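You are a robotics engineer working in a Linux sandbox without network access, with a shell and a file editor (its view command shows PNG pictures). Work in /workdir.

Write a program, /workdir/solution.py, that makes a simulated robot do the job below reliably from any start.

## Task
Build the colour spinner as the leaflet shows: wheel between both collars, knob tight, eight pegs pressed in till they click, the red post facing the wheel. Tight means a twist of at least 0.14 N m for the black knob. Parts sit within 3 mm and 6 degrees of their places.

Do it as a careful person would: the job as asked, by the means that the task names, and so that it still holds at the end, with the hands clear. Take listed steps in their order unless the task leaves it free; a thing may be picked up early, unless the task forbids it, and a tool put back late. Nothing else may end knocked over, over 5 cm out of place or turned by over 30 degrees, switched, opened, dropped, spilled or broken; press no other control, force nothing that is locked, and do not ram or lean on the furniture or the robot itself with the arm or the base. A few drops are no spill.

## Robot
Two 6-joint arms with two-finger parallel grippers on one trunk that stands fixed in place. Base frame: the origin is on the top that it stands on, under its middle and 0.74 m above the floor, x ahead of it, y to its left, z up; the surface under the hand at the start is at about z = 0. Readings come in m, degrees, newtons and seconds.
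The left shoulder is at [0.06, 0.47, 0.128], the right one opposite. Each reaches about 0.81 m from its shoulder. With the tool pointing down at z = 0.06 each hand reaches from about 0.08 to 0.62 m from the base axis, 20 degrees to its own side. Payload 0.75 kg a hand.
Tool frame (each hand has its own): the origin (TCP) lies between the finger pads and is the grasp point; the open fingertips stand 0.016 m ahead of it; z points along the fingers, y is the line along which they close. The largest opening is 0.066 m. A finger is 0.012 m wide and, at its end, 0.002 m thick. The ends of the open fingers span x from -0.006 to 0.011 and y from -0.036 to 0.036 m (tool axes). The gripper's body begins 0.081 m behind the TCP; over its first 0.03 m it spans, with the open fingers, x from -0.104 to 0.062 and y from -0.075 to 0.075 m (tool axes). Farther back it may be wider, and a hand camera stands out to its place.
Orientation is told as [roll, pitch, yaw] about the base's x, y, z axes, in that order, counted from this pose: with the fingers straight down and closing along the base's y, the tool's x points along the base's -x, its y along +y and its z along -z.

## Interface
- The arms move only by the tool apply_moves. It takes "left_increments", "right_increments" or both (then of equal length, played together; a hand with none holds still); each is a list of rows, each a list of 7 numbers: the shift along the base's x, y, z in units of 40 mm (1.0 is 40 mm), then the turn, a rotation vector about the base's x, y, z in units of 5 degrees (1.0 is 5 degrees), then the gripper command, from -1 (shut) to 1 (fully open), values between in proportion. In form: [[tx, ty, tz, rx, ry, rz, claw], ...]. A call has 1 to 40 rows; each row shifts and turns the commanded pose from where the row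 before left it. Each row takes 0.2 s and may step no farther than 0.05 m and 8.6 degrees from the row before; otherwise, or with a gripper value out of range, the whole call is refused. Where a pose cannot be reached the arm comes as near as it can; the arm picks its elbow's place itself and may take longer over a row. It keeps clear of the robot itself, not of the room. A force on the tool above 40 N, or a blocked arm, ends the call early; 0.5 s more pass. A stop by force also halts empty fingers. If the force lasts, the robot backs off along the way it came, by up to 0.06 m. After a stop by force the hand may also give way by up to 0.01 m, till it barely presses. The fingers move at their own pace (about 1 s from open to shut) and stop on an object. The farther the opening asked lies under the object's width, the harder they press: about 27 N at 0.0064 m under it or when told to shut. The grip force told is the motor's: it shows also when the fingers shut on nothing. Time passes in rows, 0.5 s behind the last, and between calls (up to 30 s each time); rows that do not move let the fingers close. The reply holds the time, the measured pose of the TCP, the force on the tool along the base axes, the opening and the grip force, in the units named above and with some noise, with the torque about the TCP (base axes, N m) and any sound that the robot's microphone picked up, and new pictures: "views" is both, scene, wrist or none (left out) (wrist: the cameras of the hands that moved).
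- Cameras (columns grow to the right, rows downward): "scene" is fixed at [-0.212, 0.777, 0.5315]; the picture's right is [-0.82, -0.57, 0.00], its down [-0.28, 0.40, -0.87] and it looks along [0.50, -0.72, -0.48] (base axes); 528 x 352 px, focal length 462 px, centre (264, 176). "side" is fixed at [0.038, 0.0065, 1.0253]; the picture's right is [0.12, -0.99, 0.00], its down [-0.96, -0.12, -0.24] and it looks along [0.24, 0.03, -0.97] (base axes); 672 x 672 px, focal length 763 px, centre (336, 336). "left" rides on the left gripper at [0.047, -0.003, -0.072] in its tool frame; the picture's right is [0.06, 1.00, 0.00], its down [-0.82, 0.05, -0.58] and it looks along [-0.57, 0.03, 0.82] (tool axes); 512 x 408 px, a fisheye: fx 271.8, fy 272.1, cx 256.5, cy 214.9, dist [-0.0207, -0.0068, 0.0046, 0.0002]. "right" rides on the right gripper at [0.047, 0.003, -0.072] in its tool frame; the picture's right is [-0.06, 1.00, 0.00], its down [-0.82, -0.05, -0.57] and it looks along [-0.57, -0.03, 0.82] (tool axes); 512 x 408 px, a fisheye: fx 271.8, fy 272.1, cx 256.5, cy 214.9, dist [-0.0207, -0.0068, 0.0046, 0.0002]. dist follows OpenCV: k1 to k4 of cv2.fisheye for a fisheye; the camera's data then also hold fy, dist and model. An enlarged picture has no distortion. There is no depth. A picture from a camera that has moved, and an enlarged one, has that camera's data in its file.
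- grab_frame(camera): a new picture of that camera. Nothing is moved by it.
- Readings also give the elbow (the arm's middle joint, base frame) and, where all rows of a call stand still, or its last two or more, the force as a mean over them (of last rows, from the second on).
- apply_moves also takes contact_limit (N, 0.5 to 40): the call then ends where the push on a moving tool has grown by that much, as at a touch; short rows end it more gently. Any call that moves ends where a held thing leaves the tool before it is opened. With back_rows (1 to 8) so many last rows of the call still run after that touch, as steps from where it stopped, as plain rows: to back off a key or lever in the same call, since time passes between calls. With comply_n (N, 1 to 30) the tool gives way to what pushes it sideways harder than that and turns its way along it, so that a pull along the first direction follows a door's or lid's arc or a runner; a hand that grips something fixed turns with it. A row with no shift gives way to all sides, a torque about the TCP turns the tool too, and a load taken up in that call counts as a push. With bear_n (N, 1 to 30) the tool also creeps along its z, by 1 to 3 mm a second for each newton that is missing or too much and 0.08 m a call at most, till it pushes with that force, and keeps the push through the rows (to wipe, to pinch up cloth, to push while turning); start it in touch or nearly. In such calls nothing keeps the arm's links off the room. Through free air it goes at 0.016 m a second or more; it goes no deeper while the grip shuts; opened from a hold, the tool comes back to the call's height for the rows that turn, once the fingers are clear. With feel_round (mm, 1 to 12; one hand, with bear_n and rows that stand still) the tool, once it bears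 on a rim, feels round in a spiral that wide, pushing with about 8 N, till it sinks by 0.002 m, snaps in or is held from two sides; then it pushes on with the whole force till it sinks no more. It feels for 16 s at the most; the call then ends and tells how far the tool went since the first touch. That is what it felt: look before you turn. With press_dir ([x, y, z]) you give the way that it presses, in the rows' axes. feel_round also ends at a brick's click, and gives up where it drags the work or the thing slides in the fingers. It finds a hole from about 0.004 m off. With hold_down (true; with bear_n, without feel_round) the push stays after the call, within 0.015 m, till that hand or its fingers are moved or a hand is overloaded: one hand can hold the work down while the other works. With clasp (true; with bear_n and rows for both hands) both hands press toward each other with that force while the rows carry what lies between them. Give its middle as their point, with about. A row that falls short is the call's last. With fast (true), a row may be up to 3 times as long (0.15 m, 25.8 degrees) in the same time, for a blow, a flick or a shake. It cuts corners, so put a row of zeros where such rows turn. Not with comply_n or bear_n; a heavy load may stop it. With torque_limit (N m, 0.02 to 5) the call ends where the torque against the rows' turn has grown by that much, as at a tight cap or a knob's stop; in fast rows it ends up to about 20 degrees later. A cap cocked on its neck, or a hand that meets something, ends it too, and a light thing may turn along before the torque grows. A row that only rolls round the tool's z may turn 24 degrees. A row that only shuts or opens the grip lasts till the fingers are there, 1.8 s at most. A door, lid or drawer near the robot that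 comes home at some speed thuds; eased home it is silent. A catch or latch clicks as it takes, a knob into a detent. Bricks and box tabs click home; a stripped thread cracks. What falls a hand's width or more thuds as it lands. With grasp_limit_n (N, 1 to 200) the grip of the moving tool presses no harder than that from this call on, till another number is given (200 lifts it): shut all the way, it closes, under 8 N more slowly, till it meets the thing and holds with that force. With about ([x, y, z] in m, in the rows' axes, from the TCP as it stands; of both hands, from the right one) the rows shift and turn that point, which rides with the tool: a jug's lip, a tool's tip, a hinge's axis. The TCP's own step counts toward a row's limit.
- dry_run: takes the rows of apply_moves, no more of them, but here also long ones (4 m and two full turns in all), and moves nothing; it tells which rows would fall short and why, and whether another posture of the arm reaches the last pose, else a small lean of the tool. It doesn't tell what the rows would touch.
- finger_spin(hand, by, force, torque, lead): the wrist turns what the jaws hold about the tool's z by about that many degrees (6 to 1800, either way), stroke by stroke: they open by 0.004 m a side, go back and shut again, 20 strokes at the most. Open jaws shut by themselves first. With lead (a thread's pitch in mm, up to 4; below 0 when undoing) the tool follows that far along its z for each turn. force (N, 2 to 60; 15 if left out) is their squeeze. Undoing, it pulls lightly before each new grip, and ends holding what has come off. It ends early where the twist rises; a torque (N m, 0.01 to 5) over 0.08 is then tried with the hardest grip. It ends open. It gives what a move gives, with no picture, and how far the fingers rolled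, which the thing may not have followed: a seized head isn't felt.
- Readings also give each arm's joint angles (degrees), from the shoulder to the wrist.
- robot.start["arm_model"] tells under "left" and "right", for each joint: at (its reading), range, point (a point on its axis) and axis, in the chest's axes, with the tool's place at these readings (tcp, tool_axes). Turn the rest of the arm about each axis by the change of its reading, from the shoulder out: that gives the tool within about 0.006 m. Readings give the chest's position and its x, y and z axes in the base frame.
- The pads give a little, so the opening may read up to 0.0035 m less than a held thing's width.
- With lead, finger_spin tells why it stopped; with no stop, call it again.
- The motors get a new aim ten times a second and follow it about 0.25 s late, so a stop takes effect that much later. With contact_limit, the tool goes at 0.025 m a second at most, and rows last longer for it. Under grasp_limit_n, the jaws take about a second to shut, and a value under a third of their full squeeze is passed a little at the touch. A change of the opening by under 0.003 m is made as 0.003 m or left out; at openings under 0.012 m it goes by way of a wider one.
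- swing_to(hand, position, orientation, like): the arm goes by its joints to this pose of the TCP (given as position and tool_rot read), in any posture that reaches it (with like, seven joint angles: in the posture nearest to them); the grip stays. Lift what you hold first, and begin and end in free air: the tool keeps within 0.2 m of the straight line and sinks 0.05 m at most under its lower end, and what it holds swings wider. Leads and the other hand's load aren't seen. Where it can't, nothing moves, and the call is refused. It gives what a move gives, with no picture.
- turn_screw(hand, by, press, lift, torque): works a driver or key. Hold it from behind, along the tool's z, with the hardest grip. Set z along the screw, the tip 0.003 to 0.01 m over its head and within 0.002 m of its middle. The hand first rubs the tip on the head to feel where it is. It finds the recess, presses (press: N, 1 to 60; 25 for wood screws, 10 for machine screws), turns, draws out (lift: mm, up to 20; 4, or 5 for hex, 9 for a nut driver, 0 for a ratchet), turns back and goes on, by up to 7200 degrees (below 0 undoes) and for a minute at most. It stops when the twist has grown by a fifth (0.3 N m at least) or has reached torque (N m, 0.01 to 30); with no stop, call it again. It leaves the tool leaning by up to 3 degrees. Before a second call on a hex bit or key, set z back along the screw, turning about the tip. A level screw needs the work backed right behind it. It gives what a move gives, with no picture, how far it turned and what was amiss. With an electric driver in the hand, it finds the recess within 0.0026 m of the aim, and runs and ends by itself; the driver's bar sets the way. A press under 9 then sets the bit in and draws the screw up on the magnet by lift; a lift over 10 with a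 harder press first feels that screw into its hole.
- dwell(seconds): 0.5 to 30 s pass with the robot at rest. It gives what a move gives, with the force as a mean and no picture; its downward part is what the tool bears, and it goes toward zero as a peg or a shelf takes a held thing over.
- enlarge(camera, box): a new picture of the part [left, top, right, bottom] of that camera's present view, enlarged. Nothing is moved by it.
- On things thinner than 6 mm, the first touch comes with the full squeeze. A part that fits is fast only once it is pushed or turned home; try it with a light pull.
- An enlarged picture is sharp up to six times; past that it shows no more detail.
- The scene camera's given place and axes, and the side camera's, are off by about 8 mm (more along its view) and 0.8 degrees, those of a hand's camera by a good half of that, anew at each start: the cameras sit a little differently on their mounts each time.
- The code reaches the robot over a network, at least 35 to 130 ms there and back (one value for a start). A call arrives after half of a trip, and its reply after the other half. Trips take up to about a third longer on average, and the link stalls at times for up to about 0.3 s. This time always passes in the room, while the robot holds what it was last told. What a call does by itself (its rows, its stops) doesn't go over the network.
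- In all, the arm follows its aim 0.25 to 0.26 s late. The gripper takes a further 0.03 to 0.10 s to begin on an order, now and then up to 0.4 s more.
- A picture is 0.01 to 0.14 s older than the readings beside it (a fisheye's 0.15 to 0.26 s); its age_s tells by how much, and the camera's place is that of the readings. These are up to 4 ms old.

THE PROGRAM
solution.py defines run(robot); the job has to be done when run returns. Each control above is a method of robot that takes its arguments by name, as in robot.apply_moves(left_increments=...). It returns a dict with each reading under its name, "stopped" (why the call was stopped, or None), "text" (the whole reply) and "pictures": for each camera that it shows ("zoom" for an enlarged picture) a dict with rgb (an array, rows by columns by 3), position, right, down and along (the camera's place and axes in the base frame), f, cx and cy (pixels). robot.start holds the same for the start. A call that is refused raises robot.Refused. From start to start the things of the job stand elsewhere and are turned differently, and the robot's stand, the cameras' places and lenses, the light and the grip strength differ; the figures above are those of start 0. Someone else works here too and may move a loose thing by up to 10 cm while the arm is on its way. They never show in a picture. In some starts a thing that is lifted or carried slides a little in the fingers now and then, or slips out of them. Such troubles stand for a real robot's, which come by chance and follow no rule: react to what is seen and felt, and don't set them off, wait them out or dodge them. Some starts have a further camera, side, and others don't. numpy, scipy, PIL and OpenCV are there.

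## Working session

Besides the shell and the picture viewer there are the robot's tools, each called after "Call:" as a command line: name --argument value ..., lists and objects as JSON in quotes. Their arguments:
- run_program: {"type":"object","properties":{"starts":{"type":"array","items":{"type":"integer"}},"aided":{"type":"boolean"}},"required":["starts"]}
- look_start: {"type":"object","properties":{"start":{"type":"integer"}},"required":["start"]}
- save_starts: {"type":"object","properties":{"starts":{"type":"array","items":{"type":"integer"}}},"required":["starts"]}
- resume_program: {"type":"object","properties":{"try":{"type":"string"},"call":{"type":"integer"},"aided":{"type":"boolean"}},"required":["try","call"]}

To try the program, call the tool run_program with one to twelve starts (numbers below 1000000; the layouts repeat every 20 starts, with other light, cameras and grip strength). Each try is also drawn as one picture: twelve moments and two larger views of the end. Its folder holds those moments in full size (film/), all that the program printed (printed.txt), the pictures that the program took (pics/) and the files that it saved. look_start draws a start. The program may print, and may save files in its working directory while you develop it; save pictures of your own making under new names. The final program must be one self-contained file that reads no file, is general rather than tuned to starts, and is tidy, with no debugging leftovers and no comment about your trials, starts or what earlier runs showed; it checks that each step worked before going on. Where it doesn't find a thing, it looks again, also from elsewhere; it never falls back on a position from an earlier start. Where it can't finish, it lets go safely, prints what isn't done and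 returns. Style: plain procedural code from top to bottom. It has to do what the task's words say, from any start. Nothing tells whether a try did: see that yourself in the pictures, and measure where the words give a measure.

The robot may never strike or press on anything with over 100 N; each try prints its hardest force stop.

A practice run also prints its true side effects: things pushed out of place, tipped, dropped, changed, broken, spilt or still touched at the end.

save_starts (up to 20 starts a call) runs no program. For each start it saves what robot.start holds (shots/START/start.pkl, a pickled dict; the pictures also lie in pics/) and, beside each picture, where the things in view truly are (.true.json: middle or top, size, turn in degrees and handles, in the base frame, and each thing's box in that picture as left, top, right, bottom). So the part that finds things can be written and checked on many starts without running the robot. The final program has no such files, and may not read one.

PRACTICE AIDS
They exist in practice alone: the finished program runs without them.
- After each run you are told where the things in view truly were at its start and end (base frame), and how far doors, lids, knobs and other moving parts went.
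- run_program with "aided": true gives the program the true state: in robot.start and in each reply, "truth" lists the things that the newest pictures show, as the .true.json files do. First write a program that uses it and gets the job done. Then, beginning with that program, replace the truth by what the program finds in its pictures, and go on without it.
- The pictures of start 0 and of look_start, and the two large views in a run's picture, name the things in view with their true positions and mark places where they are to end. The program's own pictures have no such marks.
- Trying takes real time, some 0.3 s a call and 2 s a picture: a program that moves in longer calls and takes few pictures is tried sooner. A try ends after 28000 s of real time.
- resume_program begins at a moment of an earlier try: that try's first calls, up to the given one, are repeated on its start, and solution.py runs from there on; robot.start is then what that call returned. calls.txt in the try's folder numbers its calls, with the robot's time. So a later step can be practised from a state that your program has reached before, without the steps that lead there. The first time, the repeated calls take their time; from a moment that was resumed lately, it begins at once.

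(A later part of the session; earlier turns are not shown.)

Call:
run_program --starts '[13,15,18,0,101,102,103,104,108,110,111,116]' --aided true

```text
start 13: the program ran to its end; ended at 1170 s after 411 calls; force stops 0; side effects: none; picture: runs/026_start13/film.png
truly, at the start (base frame, m): spindle base middle [0.287, 0.117, 0.046], turned -92.0 degrees; brass collar middle [0.345, -0.112, 0.02], turned 44.0 degrees; colour wheel middle [0.317, 0.397, 0.022], turned -95.0 degrees; brass collar middle [0.34, -0.157, 0.02], turned -90.0 degrees; red marker post middle [0.358, -0.046, 0.045], turned 180.0 degrees; black knob middle [0.345, -0.2, 0.028], turned 7.0 degrees; white peg middle [0.28, -0.065, 0.02], turned -90.0 degrees; white peg middle [0.28, -0.11, 0.02], turned -90.0 degrees; white peg middle [0.28, -0.156, 0.02], turned -90.0 degrees; white peg middle [0.28, -0.2, 0.02], turned -90.0 degrees; white peg middle [0.232, -0.066, 0.02], turned -90.0 degrees; white peg middle [0.232, -0.111, 0.02], turned -90.0 degrees; white peg middle [0.232, -0.156, 0.02], turned -90.0 degrees; white peg middle [0.232, -0.201, 0.02], turned -90.0 degrees; peg board middle [0.29, -0.133, 0.007], turned -90.0 degrees; colour spinner leaflet middle [0.569, 0.056, 0.133], turned -93.0 degrees
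truly, at the end (base frame, m): spindle base middle [0.286, 0.118, 0.046], turned -91.0 degrees; brass collar middle [0.286, 0.134, 0.074], turned 36.0 degrees; colour wheel middle [0.286, 0.133, 0.052], turned -159.0 degrees; brass collar middle [0.286, 0.133, 0.03], turned -61.0 degrees; red marker post middle [0.284, 0.043, 0.049], turned -91.0 degrees; black knob middle [0.286, 0.133, 0.095], turned 48.0 degrees; white peg middle [0.311, 0.069, 0.052], turned -41.0 degrees; white peg middle [0.349, 0.106, 0.052], turned 6.0 degrees; white peg middle [0.314, 0.197, 0.052], turned 95.0 degrees; white peg middle [0.223, 0.161, 0.052], turned -146.0 degrees; white peg middle [0.258, 0.071, 0.052], turned 15.0 degrees; white peg middle [0.351, 0.158, 0.052], turned 48.0 degrees; white peg middle [0.261, 0.198, 0.052], turned 156.0 degrees; white peg middle [0.222, 0.109, 0.052], turned -98.0 degrees; wheel tray middle [0.317, 0.397, 0.007], turned -95.0 degrees; peg board middle [0.287, -0.136, 0.007], turned -90.0 degrees
Trouble: the right arm was stopped.
The colour spinner is built.

start 15: the program ran to its end; ended at 908 s after 334 calls; force stops 0; side effects: none; picture: runs/026_start15/film.png
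truly, at the start (base frame, m): spindle base middle [0.294, 0.128, 0.046], turned -96.0 degrees; brass collar middle [0.324, -0.101, 0.02], turned 137.0 degrees; colour wheel middle [0.309, 0.418, 0.022], turned -104.0 degrees; brass collar middle [0.342, -0.156, 0.02], turned -87.0 degrees; red marker post middle [0.354, -0.044, 0.045], turned -177.0 degrees; black knob middle [0.344, -0.214, 0.028], turned -87.0 degrees; white peg middle [0.277, -0.067, 0.02], turned -87.0 degrees; white peg middle [0.28, -0.112, 0.02], turned -87.0 degrees; white peg middle [0.282, -0.157, 0.02], turned -87.0 degrees; white peg middle [0.284, -0.202, 0.02], turned -87.0 degrees; white peg middle [0.23, -0.069, 0.02], turned -87.0 degrees; white peg middle [0.232, -0.114, 0.02], turned -87.0 degrees; white peg middle [0.234, -0.159, 0.02], turned -87.0 degrees; white peg middle [0.236, -0.204, 0.02], turned -87.0 degrees; peg board middle [0.291, -0.134, 0.007], turned -87.0 degrees; colour spinner leaflet middle [0.585, 0.173, 0.133], turned -96.0 degrees
truly, at the end (base frame, m): spindle base middle [0.293, 0.13, 0.046], turned -96.0 degrees; brass collar middle [0.295, 0.145, 0.074], turned 6.0 degrees; colour wheel middle [0.295, 0.145, 0.052], turned 156.0 degrees; brass collar middle [0.295, 0.145, 0.03], turned -158.0 degrees; red marker post middle [0.285, 0.055, 0.049], turned -96.0 degrees; black knob middle [0.295, 0.145, 0.095], turned -106.0 degrees; white peg middle [0.267, 0.082, 0.052], turned -85.0 degrees; white peg middle [0.358, 0.117, 0.052], turned 8.0 degrees; white peg middle [0.323, 0.209, 0.052], turned 98.0 degrees; white peg middle [0.232, 0.173, 0.052], turned -143.0 degrees; white peg middle [0.32, 0.081, 0.052], turned -38.0 degrees; white peg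 middle [0.359, 0.17, 0.052], turned 53.0 degrees; white peg middle [0.27, 0.21, 0.052], turned 158.0 degrees; white peg middle [0.231, 0.12, 0.052], turned -113.0 degrees; wheel tray middle [0.309, 0.418, 0.007], turned -104.0 degrees; peg board middle [0.291, -0.134, 0.007], turned -87.0 degrees
The colour spinner is built.

start 18: the program ran to its end; ended at 1003 s after 390 calls; force stops 0; side effects: none; picture: runs/026_start18/film.png
truly, at the start (base frame, m): spindle base middle [0.326, 0.15, 0.046], turned -92.0 degrees; brass collar middle [0.34, -0.103, 0.02], turned -90.0 degrees; colour wheel middle [0.334, 0.41, 0.022], turned -76.0 degrees; brass collar middle [0.322, -0.154, 0.02], turned -93.0 degrees; red marker post middle [0.358, -0.046, 0.045], turned -180.0 degrees; black knob middle [0.324, -0.233, 0.028], turned -33.0 degrees; white peg middle [0.28, -0.065, 0.02], turned -90.0 degrees; white peg middle [0.28, -0.11, 0.02], turned -90.0 degrees; white peg middle [0.28, -0.155, 0.02], turned -90.0 degrees; white peg middle [0.28, -0.2, 0.02], turned -90.0 degrees; white peg middle [0.232, -0.065, 0.02], turned -90.0 degrees; white peg middle [0.232, -0.11, 0.02], turned -90.0 degrees; white peg middle [0.232, -0.155, 0.02], turned -90.0 degrees; white peg middle [0.232, -0.2, 0.02], turned -90.0 degrees; peg board middle [0.29, -0.133, 0.007], turned -90.0 degrees; colour spinner leaflet middle [0.598, 0.006, 0.133], turned -90.0 degrees
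truly, at the end (base frame, m): spindle base middle [0.325, 0.153, 0.046], turned -91.0 degrees; brass collar middle [0.325, 0.169, 0.074], turned 161.0 degrees; colour wheel middle [0.325, 0.169, 0.052], turned -153.0 degrees; brass collar middle [0.325, 0.169, 0.03], turned -116.0 degrees; red marker post middle [0.323, 0.077, 0.049], turned -91.0 degrees; black knob middle [0.325, 0.168, 0.095], turned 72.0 degrees; white peg middle [0.304, 0.103, 0.052], turned -25.0 degrees; white peg middle [0.391, 0.147, 0.052], turned 60.0 degrees; white peg middle [0.347, 0.234, 0.052], turned 58.0 degrees; white peg middle [0.26, 0.19, 0.052], turned -108.0 degrees; white peg middle [0.357, 0.107, 0.052], turned -81.0 degrees; white peg middle [0.387, 0.2, 0.052], turned 15.0 degrees; white peg middle [0.294, 0.23, 0.052], turned 103.0 degrees; white peg middle [0.264, 0.137, 0.052], turned -166.0 degrees; wheel tray middle [0.334, 0.41, 0.007], turned -76.0 degrees; peg board middle [0.288, -0.137, 0.007], turned -90.0 degrees
The colour spinner is built.

start 0: the program ran to its end; ended at 970 s after 376 calls; force stops 1, the hardest at 45 N; side effects: none; picture: runs/026_start0/film.png
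truly, at the start (base frame, m): spindle base middle [0.295, 0.139, 0.046], turned -93.0 degrees; brass collar middle [0.34, -0.103, 0.02], turned -90.0 degrees; colour wheel middle [0.321, 0.407, 0.022], turned -99.0 degrees; brass collar middle [0.34, -0.157, 0.02], turned -90.0 degrees; red marker post middle [0.358, -0.046, 0.045], turned -180.0 degrees; black knob middle [0.352, -0.219, 0.028], turned -45.0 degrees; white peg middle [0.28, -0.065, 0.02], turned -90.0 degrees; white peg middle [0.28, -0.11, 0.02], turned -90.0 degrees; white peg middle [0.28, -0.155, 0.02], turned -90.0 degrees; white peg middle [0.28, -0.2, 0.02], turned -90.0 degrees; white peg middle [0.232, -0.065, 0.02], turned -90.0 degrees; white peg middle [0.232, -0.11, 0.02], turned -90.0 degrees; white peg middle [0.232, -0.155, 0.02], turned -90.0 degrees; white peg middle [0.232, -0.2, 0.02], turned -90.0 degrees; peg board middle [0.29, -0.133, 0.007], turned -90.0 degrees; colour spinner leaflet middle [0.586, 0.203, 0.133], turned -84.0 degrees
truly, at the end (base frame, m): spindle base middle [0.294, 0.141, 0.046], turned -92.0 degrees; brass collar middle [0.295, 0.156, 0.074], turned -109.0 degrees; colour wheel middle [0.295, 0.156, 0.052], turned 155.0 degrees; brass collar middle [0.295, 0.156, 0.03], turned 64.0 degrees; red marker post middle [0.291, 0.066, 0.049], turned -92.0 degrees; black knob middle [0.295, 0.156, 0.095], turned 38.0 degrees; white peg middle [0.266, 0.094, 0.052], turned -84.0 degrees; white peg middle [0.357, 0.127, 0.052], turned 5.0 degrees; white peg middle [0.324, 0.219, 0.052], turned 125.0 degrees; white peg middle [0.232, 0.185, 0.052], turned -129.0 degrees; white peg middle [0.319, 0.091, 0.052], turned -40.0 degrees; white peg middle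 [0.359, 0.18, 0.052], turned 65.0 degrees; white peg middle [0.271, 0.221, 0.052], turned 170.0 degrees; white peg middle [0.23, 0.133, 0.052], turned -114.0 degrees; wheel tray middle [0.321, 0.407, 0.007], turned -99.0 degrees; peg board middle [0.291, -0.135, 0.007], turned -90.0 degrees
The colour spinner is built.

start 101: the program ran to its end; ended at 1005 s after 385 calls; force stops 0; side effects: none; picture: runs/026_start101/film.png
truly, at the start (base frame, m): spindle base middle [0.249, 0.131, 0.046], turned 11.0 degrees; brass collar middle [0.334, -0.102, 0.02], turned -89.0 degrees; colour wheel middle [0.322, 0.41, 0.022], turned 125.0 degrees; brass collar middle [0.335, -0.156, 0.02], turned -89.0 degrees; red marker post middle [0.351, -0.045, 0.045], turned -179.0 degrees; black knob middle [0.336, -0.214, 0.028], turned -89.0 degrees; white peg middle [0.274, -0.065, 0.02], turned -89.0 degrees; white peg middle [0.274, -0.11, 0.02], turned -89.0 degrees; white peg middle [0.275, -0.155, 0.02], turned -89.0 degrees; white peg middle [0.275, -0.2, 0.02], turned -89.0 degrees; white peg middle [0.226, -0.066, 0.02], turned -89.0 degrees; white peg middle [0.226, -0.111, 0.02], turned -89.0 degrees; white peg middle [0.227, -0.156, 0.02], turned -89.0 degrees; white peg middle [0.227, -0.201, 0.02], turned -89.0 degrees; peg board middle [0.285, -0.133, 0.007], turned -89.0 degrees; colour spinner leaflet middle [0.589, 0.078, 0.133], turned -86.0 degrees
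truly, at the end (base frame, m): spindle base middle [0.249, 0.132, 0.046], turned 11.0 degrees; brass collar middle [0.234, 0.13, 0.074], turned -137.0 degrees; colour wheel middle [0.234, 0.129, 0.052], turned 28.0 degrees; brass collar middle [0.234, 0.13, 0.03], turned -32.0 degrees; red marker post middle [0.323, 0.147, 0.049], turned 11.0 degrees; black knob middle [0.234, 0.129, 0.095], turned -45.0 degrees; white peg middle [0.214, 0.063, 0.052], turned -64.0 degrees; white peg middle [0.3, 0.109, 0.052], turned 25.0 degrees; white peg middle [0.254, 0.196, 0.052], turned 117.0 degrees; white peg middle [0.168, 0.15, 0.052], turned -137.0 degrees; white peg middle [0.266, 0.068, 0.052], turned -17.0 degrees; white peg middle [0.295, 0.162, 0.052], turned 87.0 degrees; white peg middle [0.201, 0.19, 0.052], turned 163.0 degrees; white peg middle [0.173, 0.097, 0.052], turned -92.0 degrees; wheel tray middle [0.315, 0.405, 0.007], turned -90.0 degrees; peg board middle [0.284, -0.137, 0.007], turned -89.0 degrees
Trouble: the knob is not where it was.
Trouble: the right arm was stopped.
The colour spinner is built.

start 102: the program ran to its end; ended at 1188 s after 400 calls; force stops 0; side effects: none; picture: runs/026_start102/film.png
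truly, at the start (base frame, m): spindle base middle [0.321, 0.132, 0.046], turned -157.0 degrees; brass collar middle [0.34, -0.103, 0.02], turned -90.0 degrees; colour wheel middle [0.29, 0.415, 0.022], turned -91.0 degrees; brass collar middle [0.352, -0.144, 0.02], turned 34.0 degrees; red marker post middle [0.358, -0.046, 0.045], turned -180.0 degrees; black knob middle [0.34, -0.215, 0.028], turned -90.0 degrees; white peg middle [0.28, -0.065, 0.02], turned -90.0 degrees; white peg middle [0.28, -0.11, 0.02], turned -90.0 degrees; white peg middle [0.28, -0.155, 0.02], turned -90.0 degrees; white peg middle [0.28, -0.2, 0.02], turned -90.0 degrees; white peg middle [0.232, -0.065, 0.02], turned -90.0 degrees; white peg middle [0.232, -0.11, 0.02], turned -90.0 degrees; white peg middle [0.232, -0.155, 0.02], turned -90.0 degrees; white peg middle [0.232, -0.2, 0.02], turned -90.0 degrees; peg board middle [0.29, -0.133, 0.007], turned -90.0 degrees; colour spinner leaflet middle [0.595, 0.092, 0.133], turned -93.0 degrees
truly, at the end (base frame, m): spindle base middle [0.318, 0.134, 0.046], turned -157.0 degrees; brass collar middle [0.332, 0.139, 0.074], turned -175.0 degrees; colour wheel middle [0.333, 0.14, 0.052], turned -160.0 degrees; brass collar middle [0.333, 0.14, 0.03], turned 16.0 degrees; red marker post middle [0.355, -0.048, 0.045], turned -180.0 degrees; black knob middle [0.332, 0.14, 0.095], turned 1.0 degrees; white peg middle [0.356, 0.075, 0.052], turned -26.0 degrees; white peg middle [0.344, -0.067, 0.021], turned 75.0 degrees; white peg middle [0.362, 0.202, 0.052], turned 142.0 degrees; white peg middle [0.27, 0.169, 0.052], turned 153.0 degrees; white peg middle [0.395, 0.11, 0.052], turned 19.0 degrees; white peg middle [0.397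, 0.163, 0.052], turned 80.0 degrees; white peg middle [0.309, 0.204, 0.052], turned -175.0 degrees; white peg middle [0.268, 0.116, 0.052], turned -67.0 degrees; wheel tray middle [0.29, 0.415, 0.007], turned -91.0 degrees; peg board middle [0.288, -0.136, 0.007], turned -90.0 degrees
Trouble: the right arm was stopped.
Trouble: the right arm was stopped.
Trouble: the right arm was stopped.
Trouble: the right arm was stopped.
Trouble: the right arm was stopped.
Trouble: the right arm was stopped.
Trouble: the right arm was stopped.
Not done: peg 8, the red post.

start 103: the program ran to its end; ended at 956 s after 371 calls; force stops 0; side effects: none; picture: runs/026_start103/film.png
truly, at the start (base frame, m): spindle base middle [0.291, 0.133, 0.046], turned -104.0 degrees; brass collar middle [0.34, -0.091, 0.02], turned -38.0 degrees; colour wheel middle [0.303, 0.407, 0.022], turned -96.0 degrees; brass collar middle [0.344, -0.164, 0.02], turned 118.0 degrees; red marker post middle [0.345, -0.044, 0.045], turned -177.0 degrees; black knob middle [0.336, -0.214, 0.028], turned -87.0 degrees; white peg middle [0.269, -0.067, 0.02], turned -87.0 degrees; white peg middle [0.271, -0.112, 0.02], turned -87.0 degrees; white peg middle [0.273, -0.157, 0.02], turned -87.0 degrees; white peg middle [0.275, -0.202, 0.02], turned -87.0 degrees; white peg middle [0.221, -0.07, 0.02], turned -87.0 degrees; white peg middle [0.223, -0.114, 0.02], turned -87.0 degrees; white peg middle [0.225, -0.159, 0.02], turned -87.0 degrees; white peg middle [0.227, -0.204, 0.02], turned -87.0 degrees; colour spinner leaflet middle [0.573, 0.088, 0.133], turned -91.0 degrees; peg board middle [0.282, -0.134, 0.007], turned -87.0 degrees
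truly, at the end (base frame, m): spindle base middle [0.292, 0.143, 0.046], turned -104.0 degrees; brass collar middle [0.295, 0.157, 0.074], turned -158.0 degrees; colour wheel middle [0.295, 0.157, 0.052], turned 157.0 degrees; brass collar middle [0.296, 0.157, 0.03], turned 66.0 degrees; red marker post middle [0.274, 0.07, 0.049], turned -104.0 degrees; black knob middle [0.295, 0.157, 0.095], turned 25.0 degrees; white peg middle [0.269, 0.093, 0.052], turned -95.0 degrees; white peg middle [0.359, 0.131, 0.052], turned -21.0 degrees; white peg middle [0.322, 0.221, 0.052], turned 69.0 degrees; white peg middle [0.231, 0.184, 0.052], turned -96.0 degrees; white peg middle [0.322, 0.093, 0.052], turned -66.0 degrees; white peg middle [0.359, 0.183, 0.052], turned 84.0 degrees; white peg middle [0.269, 0.221, 0.052], turned 100.0 degrees; white peg middle [0.232, 0.131, 0.052], turned -98.0 degrees; wheel tray middle [0.303, 0.407, 0.007], turned -96.0 degrees; peg board middle [0.28, -0.136, 0.007], turned -87.0 degrees
The colour spinner is built.

start 104: the program ran to its end; ended at 920 s after 352 calls; force stops 0; side effects: none; picture: runs/026_start104/film.png
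truly, at the start (base frame, m): spindle base middle [0.251, 0.137, 0.046], turned 21.0 degrees; brass collar middle [0.34, -0.103, 0.02], turned -90.0 degrees; colour wheel middle [0.299, 0.394, 0.022], turned -92.0 degrees; brass collar middle [0.335, -0.15, 0.02], turned 127.0 degrees; red marker post middle [0.358, -0.046, 0.045], turned 180.0 degrees; black knob middle [0.34, -0.215, 0.028], turned -90.0 degrees; white peg middle [0.28, -0.065, 0.02], turned -90.0 degrees; white peg middle [0.28, -0.11, 0.02], turned -90.0 degrees; white peg middle [0.28, -0.155, 0.02], turned -90.0 degrees; white peg middle [0.28, -0.2, 0.02], turned -90.0 degrees; white peg middle [0.232, -0.066, 0.02], turned -90.0 degrees; white peg middle [0.232, -0.111, 0.02], turned -90.0 degrees; white peg middle [0.232, -0.156, 0.02], turned -90.0 degrees; white peg middle [0.232, -0.201, 0.02], turned -90.0 degrees; peg board middle [0.29, -0.133, 0.007], turned -90.0 degrees; colour spinner leaflet middle [0.57, 0.101, 0.133], turned -86.0 degrees
truly, at the end (base frame, m): spindle base middle [0.251, 0.137, 0.046], turned 21.0 degrees; brass collar middle [0.237, 0.131, 0.074], turned -150.0 degrees; colour wheel middle [0.237, 0.131, 0.052], turned 162.0 degrees; brass collar middle [0.237, 0.131, 0.03], turned -112.0 degrees; red marker post middle [0.321, 0.164, 0.049], turned 21.0 degrees; black knob middle [0.237, 0.131, 0.095], turned -65.0 degrees; white peg middle [0.215, 0.066, 0.052], turned -81.0 degrees; white peg middle [0.303, 0.11, 0.052], turned 11.0 degrees; white peg middle [0.259, 0.197, 0.052], turned 115.0 degrees; white peg middle [0.172, 0.153, 0.052], turned -154.0 degrees; white peg middle [0.268, 0.07, 0.052], turned -34.0 degrees; white peg middle [0.299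, 0.162, 0.052], turned 56.0 degrees; white peg middle [0.206, 0.193, 0.052], turned 147.0 degrees; white peg middle [0.175, 0.1, 0.052], turned -139.0 degrees; wheel tray middle [0.299, 0.394, 0.007], turned -92.0 degrees; peg board middle [0.291, -0.134, 0.007], turned -90.0 degrees
The colour spinner is built.

start 108: the program ran to its end; ended at 1029 s after 376 calls; force stops 0; side effects: none; picture: runs/026_start108/film.png
truly, at the start (base frame, m): spindle base middle [0.311, 0.12, 0.046], turned -171.0 degrees; brass collar middle [0.351, -0.093, 0.02], turned -52.0 degrees; colour wheel middle [0.314, 0.36, 0.022], turned -89.0 degrees; brass collar middle [0.34, -0.157, 0.02], turned -90.0 degrees; red marker post middle [0.358, -0.046, 0.045], turned 180.0 degrees; black knob middle [0.34, -0.215, 0.028], turned -90.0 degrees; white peg middle [0.28, -0.065, 0.02], turned -90.0 degrees; white peg middle [0.28, -0.11, 0.02], turned -90.0 degrees; white peg middle [0.28, -0.155, 0.02], turned -90.0 degrees; white peg middle [0.28, -0.201, 0.02], turned -90.0 degrees; white peg middle [0.232, -0.066, 0.02], turned -90.0 degrees; white peg middle [0.232, -0.111, 0.02], turned -90.0 degrees; white peg middle [0.232, -0.156, 0.02], turned -90.0 degrees; white peg middle [0.232, -0.201, 0.02], turned -90.0 degrees; peg board middle [0.29, -0.133, 0.007], turned -90.0 degrees; colour spinner leaflet middle [0.572, 0.114, 0.133], turned -96.0 degrees
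truly, at the end (base frame, m): spindle base middle [0.311, 0.12, 0.046], turned -171.0 degrees; brass collar middle [0.325, 0.123, 0.074], turned -108.0 degrees; colour wheel middle [0.325, 0.123, 0.052], turned -157.0 degrees; brass collar middle [0.326, 0.123, 0.03], turned -48.0 degrees; red marker post middle [0.236, 0.108, 0.049], turned -170.0 degrees; black knob middle [0.325, 0.123, 0.095], turned -67.0 degrees; white peg middle [0.3, 0.059, 0.052], turned -83.0 degrees; white peg middle [0.39, 0.098, 0.052], turned 7.0 degrees; white peg middle [0.351, 0.187, 0.052], turned 97.0 degrees; white peg middle [0.261, 0.148, 0.052], turned -158.0 degrees; white peg middle [0.353, 0.06, 0.052], turned -53.0 degrees; white peg middle [0.389, 0.15, 0.052], turned 67.0 degrees; white peg middle [0.298, 0.186, 0.052], turned 156.0 degrees; white peg middle [0.262, 0.096, 0.052], turned -130.0 degrees; wheel tray middle [0.314, 0.36, 0.007], turned -89.0 degrees; peg board middle [0.29, -0.131, 0.007], turned -89.0 degrees
The colour spinner is built.

start 110: the program ran to its end; ended at 893 s after 335 calls; force stops 0; side effects: none; picture: runs/026_start110/film.png
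truly, at the start (base frame, m): spindle base middle [0.264, 0.026, 0.046], turned -93.0 degrees; brass collar middle [0.34, -0.203, 0.02], turned -90.0 degrees; colour wheel middle [0.305, 0.305, 0.022], turned -95.0 degrees; brass collar middle [0.34, -0.257, 0.02], turned -90.0 degrees; red marker post middle [0.358, -0.146, 0.045], turned 180.0 degrees; black knob middle [0.34, -0.315, 0.028], turned -90.0 degrees; white peg middle [0.28, -0.165, 0.02], turned -90.0 degrees; white peg middle [0.28, -0.21, 0.02], turned -90.0 degrees; white peg middle [0.28, -0.255, 0.02], turned -90.0 degrees; white peg middle [0.28, -0.301, 0.02], turned -90.0 degrees; white peg middle [0.232, -0.166, 0.02], turned -90.0 degrees; white peg middle [0.232, -0.211, 0.02], turned -90.0 degrees; white peg middle [0.232, -0.256, 0.02], turned -90.0 degrees; white peg middle [0.232, -0.301, 0.02], turned -90.0 degrees; red t-shirt middle [0.344, 0.576, 0.05], its own corners (two of the hem, then the upper outer ends) [[0.301, 0.478, 0.006], [0.319, 0.51, 0.005], [0.384, 0.48, 0.034], [0.369, 0.48, 0.008]], the middle of its top edge [0.366, 0.634, 0.083], 12% lying open; washing basket middle [0.35, 0.58, 0.043], turned 180.0 degrees
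truly, at the end (base frame, m): spindle base middle [0.261, 0.031, 0.046], turned -90.0 degrees; brass collar middle [0.261, 0.046, 0.074], turned -101.0 degrees; colour wheel middle [0.261, 0.046, 0.052], turned -158.0 degrees; brass collar middle [0.261, 0.046, 0.03], turned 20.0 degrees; red marker post middle [0.261, -0.045, 0.049], turned -90.0 degrees; black knob middle [0.261, 0.046, 0.095], turned -55.0 degrees; white peg middle [0.234, -0.018, 0.052], turned -85.0 degrees; white peg middle [0.324, 0.019, 0.052], turned 20.0 degrees; white peg middle [0.288, 0.109, 0.052], turned 110.0 degrees; white peg middle [0.235, 0.11, 0.052], turned 171.0 degrees; white peg middle [0.287, -0.018, 0.052], turned -38.0 degrees; white peg middle [0.325, 0.071, 0.052], turned 51.0 degrees; white peg middle [0.198, 0.073, 0.052], turned -159.0 degrees; white peg middle [0.197, 0.02, 0.052], turned 6.0 degrees; wheel tray middle [0.305, 0.305, 0.007], turned -95.0 degrees; peg board middle [0.29, -0.234, 0.007], turned -90.0 degrees
The colour spinner is built.

start 111: the program ran to its end; ended at 992 s after 378 calls; force stops 0; side effects: none; picture: runs/026_start111/film.png
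truly, at the start (base frame, m): spindle base middle [0.29, 0.139, 0.046], turned 159.0 degrees; brass collar middle [0.34, -0.103, 0.02], turned -90.0 degrees; colour wheel middle [0.296, 0.415, 0.022], turned -109.0 degrees; brass collar middle [0.34, -0.157, 0.02], turned -90.0 degrees; red marker post middle [0.358, -0.046, 0.045], turned -180.0 degrees; black knob middle [0.34, -0.215, 0.028], turned -90.0 degrees; white peg middle [0.28, -0.065, 0.02], turned -90.0 degrees; white peg middle [0.28, -0.11, 0.02], turned -90.0 degrees; white peg middle [0.28, -0.155, 0.02], turned -90.0 degrees; white peg middle [0.28, -0.2, 0.02], turned -90.0 degrees; white peg middle [0.232, -0.065, 0.02], turned -90.0 degrees; white peg middle [0.232, -0.11, 0.02], turned -90.0 degrees; white peg middle [0.232, -0.155, 0.02], turned -90.0 degrees; white peg middle [0.232, -0.2, 0.02], turned -90.0 degrees; colour spinner leaflet middle [0.593, 0.132, 0.133], turned -85.0 degrees; peg board middle [0.29, -0.133, 0.007], turned -90.0 degrees
truly, at the end (base frame, m): spindle base middle [0.29, 0.138, 0.046], turned 159.0 degrees; brass collar middle [0.304, 0.133, 0.074], turned -108.0 degrees; colour wheel middle [0.304, 0.133, 0.052], turned 156.0 degrees; brass collar middle [0.304, 0.133, 0.03], turned 26.0 degrees; red marker post middle [0.22, 0.165, 0.049], turned 159.0 degrees; black knob middle [0.304, 0.133, 0.095], turned -18.0 degrees; white peg middle [0.276, 0.07, 0.052], turned -84.0 degrees; white peg middle [0.367, 0.105, 0.052], turned 5.0 degrees; white peg middle [0.332, 0.196, 0.052], turned 97.0 degrees; white peg middle [0.241, 0.161, 0.052], turned -143.0 degrees; white peg middle [0.329, 0.069, 0.052], turned -38.0 degrees; white peg middle [0.368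, 0.158, 0.052], turned 49.0 degrees; white peg middle [0.279, 0.197, 0.052], turned 140.0 degrees; white peg middle [0.24, 0.108, 0.052], turned -112.0 degrees; wheel tray middle [0.296, 0.415, 0.007], turned -109.0 degrees; peg board middle [0.292, -0.137, 0.007], turned -90.0 degrees
The colour spinner is built.

start 116: the program ran to its end; ended at 947 s after 348 calls; force stops 0; side effects: none; picture: runs/026_start116/film.png
truly, at the start (base frame, m): spindle base middle [0.252, 0.114, 0.046], turned -86.0 degrees; brass collar middle [0.321, -0.092, 0.02], turned 58.0 degrees; colour wheel middle [0.307, 0.386, 0.022], turned -70.0 degrees; brass collar middle [0.34, -0.157, 0.02], turned -90.0 degrees; red marker post middle [0.358, -0.046, 0.045], turned -180.0 degrees; black knob middle [0.325, -0.213, 0.028], turned -53.0 degrees; white peg middle [0.28, -0.065, 0.02], turned -90.0 degrees; white peg middle [0.28, -0.11, 0.02], turned -90.0 degrees; white peg middle [0.28, -0.155, 0.02], turned -90.0 degrees; white peg middle [0.28, -0.2, 0.02], turned -90.0 degrees; white peg middle [0.232, -0.065, 0.02], turned -90.0 degrees; white peg middle [0.232, -0.11, 0.02], turned -90.0 degrees; white peg middle [0.232, -0.155, 0.02], turned -90.0 degrees; white peg middle [0.232, -0.2, 0.02], turned -90.0 degrees; peg board middle [0.29, -0.133, 0.007], turned -90.0 degrees; colour spinner leaflet middle [0.59, 0.227, 0.133], turned -88.0 degrees
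truly, at the end (base frame, m): spindle base middle [0.249, 0.113, 0.046], turned -86.0 degrees; brass collar middle [0.248, 0.128, 0.074], turned 89.0 degrees; colour wheel middle [0.248, 0.128, 0.052], turned -155.0 degrees; brass collar middle [0.248, 0.128, 0.03], turned -63.0 degrees; red marker post middle [0.255, 0.037, 0.049], turned -86.0 degrees; black knob middle [0.248, 0.128, 0.095], turned -9.0 degrees; white peg middle [0.225, 0.063, 0.052], turned -65.0 degrees; white peg middle [0.313, 0.104, 0.052], turned 22.0 degrees; white peg middle [0.271, 0.193, 0.052], turned 97.0 degrees; white peg middle [0.183, 0.151, 0.052], turned -140.0 degrees; white peg middle [0.277, 0.065, 0.052], turned -21.0 degrees; white peg middle [0.311, 0.157, 0.052], turned 68.0 degrees; white peg middle [0.219, 0.19, 0.052], turned 159.0 degrees; white peg middle [0.186, 0.098, 0.052], turned -125.0 degrees; wheel tray middle [0.307, 0.386, 0.007], turned -70.0 degrees; peg board middle [0.289, -0.136, 0.007], turned -90.0 degrees
Trouble: the knob is not where it was.
The colour spinner is built.
```

```bash
cd /workdir; grep -av "^  move" runs/026_start102/log.txt | grep -an "TROUBLE\|CHECK\|PICK\|STOP\|SNAP\|putting" | tail -50 | cut -c1-220
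```

```text
160:PICK knob right lean 20 spin 345 yaw 3 merit 0.86 relay [0. 0. 1.]
170:   putting 0.87
185:PICK knob left lean 0.0 spin 270 yaw -88 merit 0.95  [0. 0. 1.]
195:   putting 0.99
203:STOP stopped in row 13 (left hand): the torque grew by the amount asked; the commanded pose is now the measured one stopped in row 13 (left hand): the torque grew by the amount asked; the commanded pose is now the me
211:CHECK 5 call 158
226:PICK peg right lean 20 spin 15 yaw 15 merit 0.84  [0. 0. 1.]
236:   putting 0.81
260:SNAP [0. 0.]
261:CHECK 6 call 177
283:PICK peg right lean 20 spin 90 yaw 90 merit 0.84  [0. 0. 1.]
293:   putting 0.92
305:SNAP [0. 0.]
306:CHECK 7 call 196
329:PICK peg right lean 20 spin 15 yaw 15 merit 0.84  [0. 0. 1.]
339:   putting 0.99
355:SNAP [0. 0.]
356:CHECK 8 call 216
380:PICK peg right lean 20 spin 15 yaw 15 merit 0.85  [0. 0. 1.]
394:   putting 0.98
421:SNAP [ 0.5 -0.6]
422:CHECK 9 call 244
447:PICK peg right lean 20 spin 30 yaw 30 merit 0.87  [0. 0. 1.]
461:   putting 0.93
495:SNAP [ 0.5 -0.6]
496:CHECK 10 call 273
522:PICK peg right lean 20 spin 30 yaw 30 merit 0.89  [0. 0. 1.]
532:   putting 0.98
533:STOP stopped in row 5 (right hand): the held thing left the tool; the commanded pose is now the measured one stopped in row 5 (right hand): the held thing left the tool; the commanded pose is now the measured one
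534:TROUBLE the right arm was stopped
555:PICK peg right lean 20 spin 45 yaw 45 merit 0.89  [0. 0. 1.]
565:   putting 0.98
611:SNAP [-0.8  0.4]
612:CHECK 11 call 323
638:PICK peg right lean 20 spin 45 yaw 45 merit 0.93  [0. 0. 1.]
648:   putting 0.84
690:SNAP [-0.8  0.4]
691:CHECK 12 call 358
740:STOP stopped in row 5 (right hand): the arm was blocked (upper arm on something outside); the commanded pose is now the measured one the right upper arm leant on something, up to 17 N | stopped in row 5 (right hand):
741:TROUBLE the right arm was stopped
742:STOP stopped in row 2 (right hand): the arm was blocked (upper arm on something outside); the commanded pose is now the measured one the right upper arm leant on something, up to 46 N | stopped in row 2 (right hand):
743:TROUBLE the right arm was stopped
744:STOP stopped in row 3 (right hand): the arm was blocked (upper arm on something outside); the commanded pose is now the measured one the right upper arm leant on something, up to 28 N | stopped in row 3 (right hand):
745:TROUBLE the right arm was stopped
746:STOP stopped in row 3 (right hand): the arm was blocked; the commanded pose is now the measured one the right upper arm leant on something, up to 28 N | stopped in row 3 (right hand): the arm was blocked; the command
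747:TROUBLE the right arm was stopped
748:STOP stopped in row 2 (right hand): the arm was blocked; the commanded pose is now the measured one the right upper arm leant on something, up to 28 N | stopped in row 2 (right hand): the arm was blocked; the command
749:TROUBLE the right arm was stopped
750:STOP stopped in row 2 (right hand): the arm was blocked (upper arm on something outside); the commanded pose is now the measured one the right upper arm leant on something, up to 26 N | stopped in row 2 (right hand):
751:TROUBLE the right arm was stopped
```

```bash
cd /workdir; cat runs/026_start102/log.txt | grep -an "" | sed -n '/CHECK 12/,$p' | cut -c1-330 | head -90
```

```text
1024:CHECK 12 call 358
1025:  move r 962.6 [278.1  47.9 183.7] miss [ 1.2 -2.5 -2.8] [-0.2 -0.2  0.8 -0.  -0.2 -0.2] dq [ 1.9 -8.1  0.1 -1.6  8.   8.6] F [2.4 5.9 1.1] M [-4.  2.  3.] lead [ 0.4 -0.5 -0.2 -0.3  0.2  0.5] w 0.0655 0.0 
1026:SHOT 149 right
1027:see wheel 0.92 122 [0.3 0.5 0.2] [-0.   0.1 -0.6] at [328.1 138.   36.1] -117.7 err [ 0.4  0.  -0.3 -1.5  1.9  1.9]
1028:sectors [ 1.  -0.2 -0.  -0.  -0.1 -0.1 -0.4 -0.2]
1029:   peg 6 0.11 0.38
1030:   peg 5 0.17 0.33
1031:   peg 4 0.03 0.00
1032:   peg 3 0.01 0.25
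1033:   peg 2 0.09 0.67
1034:   peg 1 0.03 0.62
1035:   peg 0 0.08 0.58
1036:TURN right 48.86342003405148 20
1037:  move r 965.0 [296.   75.4  96.7] miss [ 0.5 -0.6 -1.4] [-0.1  0.   0.2  0.1 -0.1 -0.3] dq [ -1.5   8.9   1.3   3.  -10.7  -8.6] F [-0.6  1.   0.5] M [-7.  2. -8.] lead [-0.3  0.7  0.4 -0.1 -0.2 -0. ] w 0.0209 0.1 
1038:SHOT 150 right
1039:see wheel 0.98 79 [ 0.1 -0.1  0.1] [-0.1  0.   0. ] at [328.  137.9  36.1] -117.6 err [ 0.4  0.  -0.3 -1.5  1.9  1.9]
1040:  move r 970.0 [357.   75.3  73.3] miss [0.6 1.1 1.1] [ 0.1  0.2 -0.6 -0.1  0.3  0.2] dq [-5.1  7.5 -8.8 -0.1  1.2  0.3] F [0.6 1.3 0.7] M [-7.  5.  0.] lead [-0.4  0.5  0.1 -0.2 -0.2  0.3] w 0.0209 0.0 
1041:  move r 971.5 [353.3  71.8 106.6] miss [ 0.7 -0.9 -1.7] [ 0.   0.2 -0.1 -0.4  0.2  0.2] dq [ 0.2 -2.  -3.   0.1  5.1 -0.2] F [-0.5 -0.6 -2.6] M [ 0. -1.  0.] lead [ 0.2 -1.  -0.4  0.3 -0.1 -0.3] w 0.0209 0.0 
1042:  move r 974.0 [276.4  48.3 185.6] miss [-0.7 -1.5 -0.9] [ 0.2 -0.3  0.7 -0.5 -0.2  0.2] dq [  6.6 -14.7  10.5  -2.5   4.1   8.5] F [2.8 4.5 1.4] M [-7.  5.  1.] lead [ 0.1 -0.4 -0.2  0.1  0.3  0.2] w 0.0661 0.2 
1043:SHOT 151 right
1044:see wheel 0.88 113 [-0.2  0.2 -0.1] [0.  0.  0.1] at [328.1 138.1  36.1] -70.2 err [ 0.4  0.  -0.3 -1.5  1.9  1.9]
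1045:sectors [ 1.  -0.3 -0.2 -0.2  0.2 -0.2 -0.  -0.2]
1046:   peg 6 0.03 0.46
1047:   peg 5 0.03 0.38
1048:   peg 4 0.18 0.29
1049:   peg 3 -0.00 0.12
1050:   peg 2 0.10 0.46
1051:   peg 1 0.11 0.62
1052:   peg 0 0.01 0.50
1053:  move r 978.0 [ 289.2 -136.2  236.7] miss [1.8 1.2 0.7] [-0.1  0.4 -0.7 -0.1  0.2 -0. ] dq [-13.  -19.8  18.    3.7  21.3  46.7] F [2.9 4.2 1.3] M [ 3. -1.  3.] lead [-0.2 -1.   1.2  0.1 -0.1  0.5] w 0.0661 0.1 
1054:SHOT 152 right
1055:see board 0.98 228 [-0.7 -0.3 -0.1] [0. 0. 0.] at [ 283.1 -136.7    0.5] -89.8 err [ 0.4  0.  -0.3 -1.5  1.9  1.9]
1056:   spot post [332.4 -50.   52.7] [-0. -0.  1.] 1 0.71 col 0.70
1057:   spot peg [341.7 -68.3  21. ] [ 1.  -0.2  0. ] -14 0.93 col 0.88
1058:   spot peg [264.9 -18.8   6.5] [1.  0.2 0. ] 11 0.59 col 0.40
1059:   spot post [332.4 -50.   52.7] [-0. -0.  1.] 1 0.71 col 0.70
1060:  move r 1010.0 [ 365.6 -322.1  197.3] miss [ 1.6 -2.1  1.3] [-0.2  0.2 -0.5 -0.3  0.4  0.3] dq [-29.3 -12.4  23.3  -0.1 -10.7 -29.4] F [2.4 1.5 1.7] M [ 1.  6. -3.] lead [-0.1 -0.7  0.9 -0.  -0.7 -0.4] w 0.0661 0.0 
1061:  move l 1013.0 [306.6 132.4 186.7] miss [-2.4 -3.   0.7] [-0.5  0.2 -0.5  0.1  0.3 -0.4] dq [-36.7  20.2 -22.6  -0.3   2.8  -6.8] F [-2.3  2.  -1.7] M [-2.  1.  7.] lead [ 0.3  0.3 -0.  -0.2 -0.2  0.7] w 0.0661 0.0 
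1062:SHOT 153 left
1063:see base 0.93 118 [ 0.1  0.2 -0.1] [0.  0.  0.3] at [314.2 132.   -0.1] -157.0 err [-1.1  0.2 -0.4  2.   0.9 -1.2]
1064:   spot peg [497.7  26.3   6.4] [ 0.1 -1.   0. ] -83 0.33 col 1.00
1065:   spot peg [497.5  78.8   6.5] [-0.1 -1.   0. ] -95 0.23 col 0.88
1066:  move l 1045.4 [363.  378.4 197.3] miss [-1.  -1.6  1.3] [-0.4  0.  -0.3  0.1  0.5 -0.6] dq [ 37.4 -19.3  22.2   0.   -2.9   7.2] F [ 2.1 -1.2  0.3] M [-5. -2.  1.] lead [ 0.7 -0.5  0.8 -0.3 -0.3  0.9] w 0.0661 0.1 
1067:  move r 1048.3 [343.8 -99.  237.5] miss [-0.2  1.   1.4] [ 0.2  0.2 -0.6 -0.3  0.3  0.4] dq [ 26.6  26.6 -43.5   0.5  16.8  26.3] F [-2.5 -3.9 -3.3] M [ 4. -4.  0.] lead [-0.   0.4  0.1  0.3 -0.2  0.1] w 0.0661 0.0 
1068:SHOT 154 right
1069:   spot post [332.7 -50.4  52.7] [-0. -0.  1.] 1 0.76 col 0.75
1070:   spot peg [341.4 -68.6  21. ] [ 1.  -0.3  0. ] -16 0.88 col 0.96
1071:   spot post [332.7 -50.4  52.7] [-0. -0.  1.] 1 0.76 col 0.75
1072:  move r 1080.7 [183.9 -98.5 236.9] miss [-0.1  1.5  0.9] [ 0.2  0.1 -0.2 -0.2 -0.1  0.3] dq [ 18.7 -17.1  25.1   0.3  -8.   18.5] F [1.7 2.6 2.4] M [-4.  4.  7.] lead [ 0.1 -0.7  0.8  0.2 -0.1  0.1] w 0.0661 0.0 
1073:SHOT 155 right
1074:   spot post [332.2 -49.9  52.7] [-0. -0.  1.] 1 0.88 col 0.94
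1075:   spot peg [339.8 -68.9  21. ] [-1.  -0.1  0. ] -177 0.77 col 0.77
1076:   spot post [332.2 -49.9  52.7] [-0. -0.  1.] 1 0.88 col 0.94
1077:  move r 1108.8 [ 365.9 -320.7  196.9] miss [ 1.9 -0.8  0.9] [-0.3  0.2 -0.4  0.   0.2  0.2] dq [-45.4  -9.5  19.4   0.   -9.3 -45.5] F [-2.8 -0.5 -1.7] M [  0.  -1. -10.] lead [-0.1  0.2 -0.1 -0.1 -0.5 -0.3] w 0.0661 0.1 
1078:  move l 1112.0 [342.4  96.8 238.6] miss [-1.5 -3.2  2.6] [-0.4  0.5 -1.2 -0.1  0.7 -0.2] dq [-35.6  31.  -48.4  -0.5  17.2 -35.6] F [-2.9  3.6 -2.8] M [-2. -3. -1.] lead [ 0.1  0.2  0.7 -0.1 -0.5 -0.1] w 0.0661 0.0 
1079:SHOT 156 left
1080:   spot post [333.1 -49.7  52.6] [-0. -0.  1.] -0 0.99 col 1.00
1081:   spot post [333.1 -49.7  52.6] [-0. -0.  1.] -0 0.99 col 1.00
1082:  move l 1119.8 [180.4  96.2 234.7] miss [-3.5 -3.8 -1.3] [-0.7  0.4 -0.2  0.  -0.3 -0.3] dq [-18.5 -17.5  25.8  -0.   -8.4 -18.7] F [ 1.  -4.   0.9] M [3. 0. 0.] lead [ 0.4 -0.9  0.7 -0.2  0.1  0.1] w 0.0661 0.0 
1083:SHOT 157 left
1084:  move l 1123.1 [364.5 380.3 197.9] miss [0.5 0.3 1.8] [-0.1  0.1 -0.5  0.3  0.5 -0.5] dq [ 55.5 -13.8  23.9   0.4  -9.6  55.2] F [-3.1  0.1 -1.2] M [-1.  5.  1.] lead [ 0.4  0.4 -0.1 -0.1 -0.6  0.8] w 0.0661 0.1 
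1085:  move r 1124.7 [ 344.2 -299.4  237.1] miss [0.2 0.6 1.1] [ 0.1  0.  -0.2 -0.1  0.1  0.4] dq [ 5.  -2.3 -4.7  0.   7.2  4.5] F [ 0.1 -0.2 -2.5] M [ 7. -4.  4.] lead [ 0.1 -0.5 -0.3  0.1  0.   0. ] w 0.0661 0.1 
1086:SHOT 158 right
1087:  move r 1129.6 [ 179.6 -402.4  187.1] miss [-0.4 -0.7  0.8] [ 0.2 -0.4 -0.1 -0.3 -0.   0.3] dq [ -30.5  -42.    43.    19.5   -1.4 -120.9] F [0.9 0.3 1.6] M [-1. -2. -9.] lead [-0.5 -0.1  0.6  0.3  0.1 -0.5] w 0.0661 0.0 
1088:SHOT 159 right
1089:   spot peg [ 113.5 -105.8    6.5] [ 0.4 -0.9  0. ] -66 0.40 col 0.31
1090:STOP stopped in row 5 (right hand): the arm was blocked (upper arm on something outside); the commanded pose is now the measured one the right upper arm leant on something, up to 17 N | stopped in row 5 (right hand): the arm was blocked (upper arm on something outside); the commanded pose is now the measured one
1091:TROUBLE the right arm was stopped
1092:  move l 1162.3 [367.2 380.6 199.7] miss [ 0.  0. -0.] [0. 0. 0. 0. 0. 0.] dq [0. 0. 0. 0. 0. 0.] F [-0.1 -0.1 -0.7] M [-2.  1.  1.] lead [ 0.2  0.1  0.6 -0.1 -0.7  0.5] w 0.0661 0.1 
1093:  move r 1163.7 [ 173.6 -357.6  178.1] miss [ 0.1  0.3 -0. ] [ 0.1 -0.1  0.1  0.  -0.2  0.1] dq [0. 0. 0. 0. 0. 0.] F [2.6 0.2 0.7] M [-5.  7.  1.] lead [-0.   0.2  0.6 -0.   0.1 -0. ] w 0.058 0.0 
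1094:STOP stopped in row 2 (right hand): the arm was blocked (upper arm on something outside); the commanded pose is now the measured one the right upper arm leant on something, up to 46 N | stopped in row 2 (right hand): the arm was blocked (upper arm on something outside); the commanded pose is now the measured one
1095:TROUBLE the right arm was stopped
1096:  move l 1166.7 [367.2 380.6 199.8] miss [ 0.  0. -0.] [0. 0. 0. 0. 0. 0.] dq [0. 0. 0. 0. 0. 0.] F [0.2 0.2 0.5] M [-2.  0.  1.] lead [ 0.2  0.1  0.6 -0.1 -0.7  0.5] w 0.0661 0.1 
1097:  move r 1167.8 [ 180.  -355.9  184.8] miss [-0.2  0.  -0.2] [-0.  -0.   0.1  0.1  0.   0. ] dq [0. 0. 0. 0. 0. 0.] F [1.5 1.8 0.8] M [-3. -3. -3.] lead [ 0.1  0.3  0.6 -0.1 -0.2  0.1] w 0.0661 0.1 
1098:STOP stopped in row 3 (right hand): the arm was blocked (upper arm on something outside); the commanded pose is now the measured one the right upper arm leant on something, up to 28 N | stopped in row 3 (right hand): the arm was blocked (upper arm on something outside); the commanded pose is now the measured one
1099:TROUBLE the right arm was stopped
1100:  move l 1170.9 [367.2 380.5 199.9] miss [ 0.  0. -0.] [0. 0. 0. 0. 0. 0.] dq [0. 0. 0. 0. 0. 0.] F [ 0.  -0.4  0. ] M [-3. -3. -1.] lead [ 0.2  0.1  0.6 -0.1 -0.7  0.5] w 0.0661 0.1 
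1101:  move r 1172.0 [ 186.3 -354.   190.5] miss [-0.2 -0.1 -0.1] [-0.1  0.   0.   0.1  0.1 -0.1] dq [0. 0. 0. 0. 0. 0.] F [1.4 1.4 0.7] M [-2. -2. -5.] lead [ 0.1  0.2  0.6 -0.1 -0.1  0.1] w 0.0661 0.0 
1102:STOP stopped in row 3 (right hand): the arm was blocked; the commanded pose is now the measured one the right upper arm leant on something, up to 28 N | stopped in row 3 (right hand): the arm was blocked; the commanded pose is now the measured one
1103:TROUBLE the right arm was stopped
1104:  move l 1175.1 [367.2 380.5 199.9] miss [ 0.  0. -0.] [0. 0. 0. 0. 0. 0.] dq [0. 0. 0. 0. 0. 0.] F [ 0.2  0.1 -0.5] M [ 0. -3.  0.] lead [ 0.2  0.1  0.6 -0.1 -0.7  0.5] w 0.0661 0.1 
1105:  move r 1176.2 [ 193.9 -349.5  194.6] miss [-0.1 -0.1 -0.1] [-0.1  0.   0.   0.1  0.1 -0.1] dq [0. 0. 0. 0. 0. 0.] F [ 1.5  1.7 -0.2] M [-6. -3. -5.] lead [ 0.1  0.2  0.6 -0.1 -0.1  0.1] w 0.0661 0.1 
1106:STOP stopped in row 2 (right hand): the arm was blocked; the commanded pose is now the measured one the right upper arm leant on something, up to 28 N | stopped in row 2 (right hand): the arm was blocked; the commanded pose is now the measured one
1107:TROUBLE the right arm was stopped
1108:  move l 1179.3 [367.2 380.4 200. ] miss [ 0.  0. -0.] [0. 0. 0. 0. 0. 0.] dq [0. 0. 0. 0. 0. 0.] F [ 0.3  0.  -0.4] M [ 2. -1.  2.] lead [ 0.2  0.1  0.6 -0.1 -0.8  0.5] w 0.0661 0.0 
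1109:  move r 1180.4 [ 198.  -346.4  198.9] miss [-0.1  0.  -0.1] [ 0. -0.  0. -0. -0.  0.] dq [0. 0. 0. 0. 0. 0.] F [1.5 1.2 0.8] M [-1. -1.  3.] lead [ 0.   0.3  0.6 -0.  -0.   0. ] w 0.0661 0.1 
1110:STOP stopped in row 2 (right hand): the arm was blocked (upper arm on something outside); the commanded pose is now the measured one the right upper arm leant on something, up to 26 N | stopped in row 2 (right hand): the arm was blocked (upper arm on something outside); the commanded pose is now the measured one
1111:TROUBLE the right arm was stopped
1112:  move l 1183.4 [367.2 380.4 200. ] miss [ 0.  0. -0.] [0. 0. 0. 0. 0. 0.] dq [0. 0. 0. 0. 0. 0.] F [-0.3  0.6 -0.5] M [0. 1. 1.] lead [ 0.2  0.1  0.6 -0.1 -0.8  0.5] w 0.0661 0.1 
1113:  move r 1184.6 [ 202.6 -342.1  202.3] miss [-0.1 -0.1 -0.1] [-0. -0.  0.  0. -0. -0.] dq [0. 0. 0. 0. 0. 0.] F [2.  1.9 0.6] M [-3. -5. -6.] lead [-0.   0.3  0.6  0.   0.  -0.1] w 0.0661 0.1 
```

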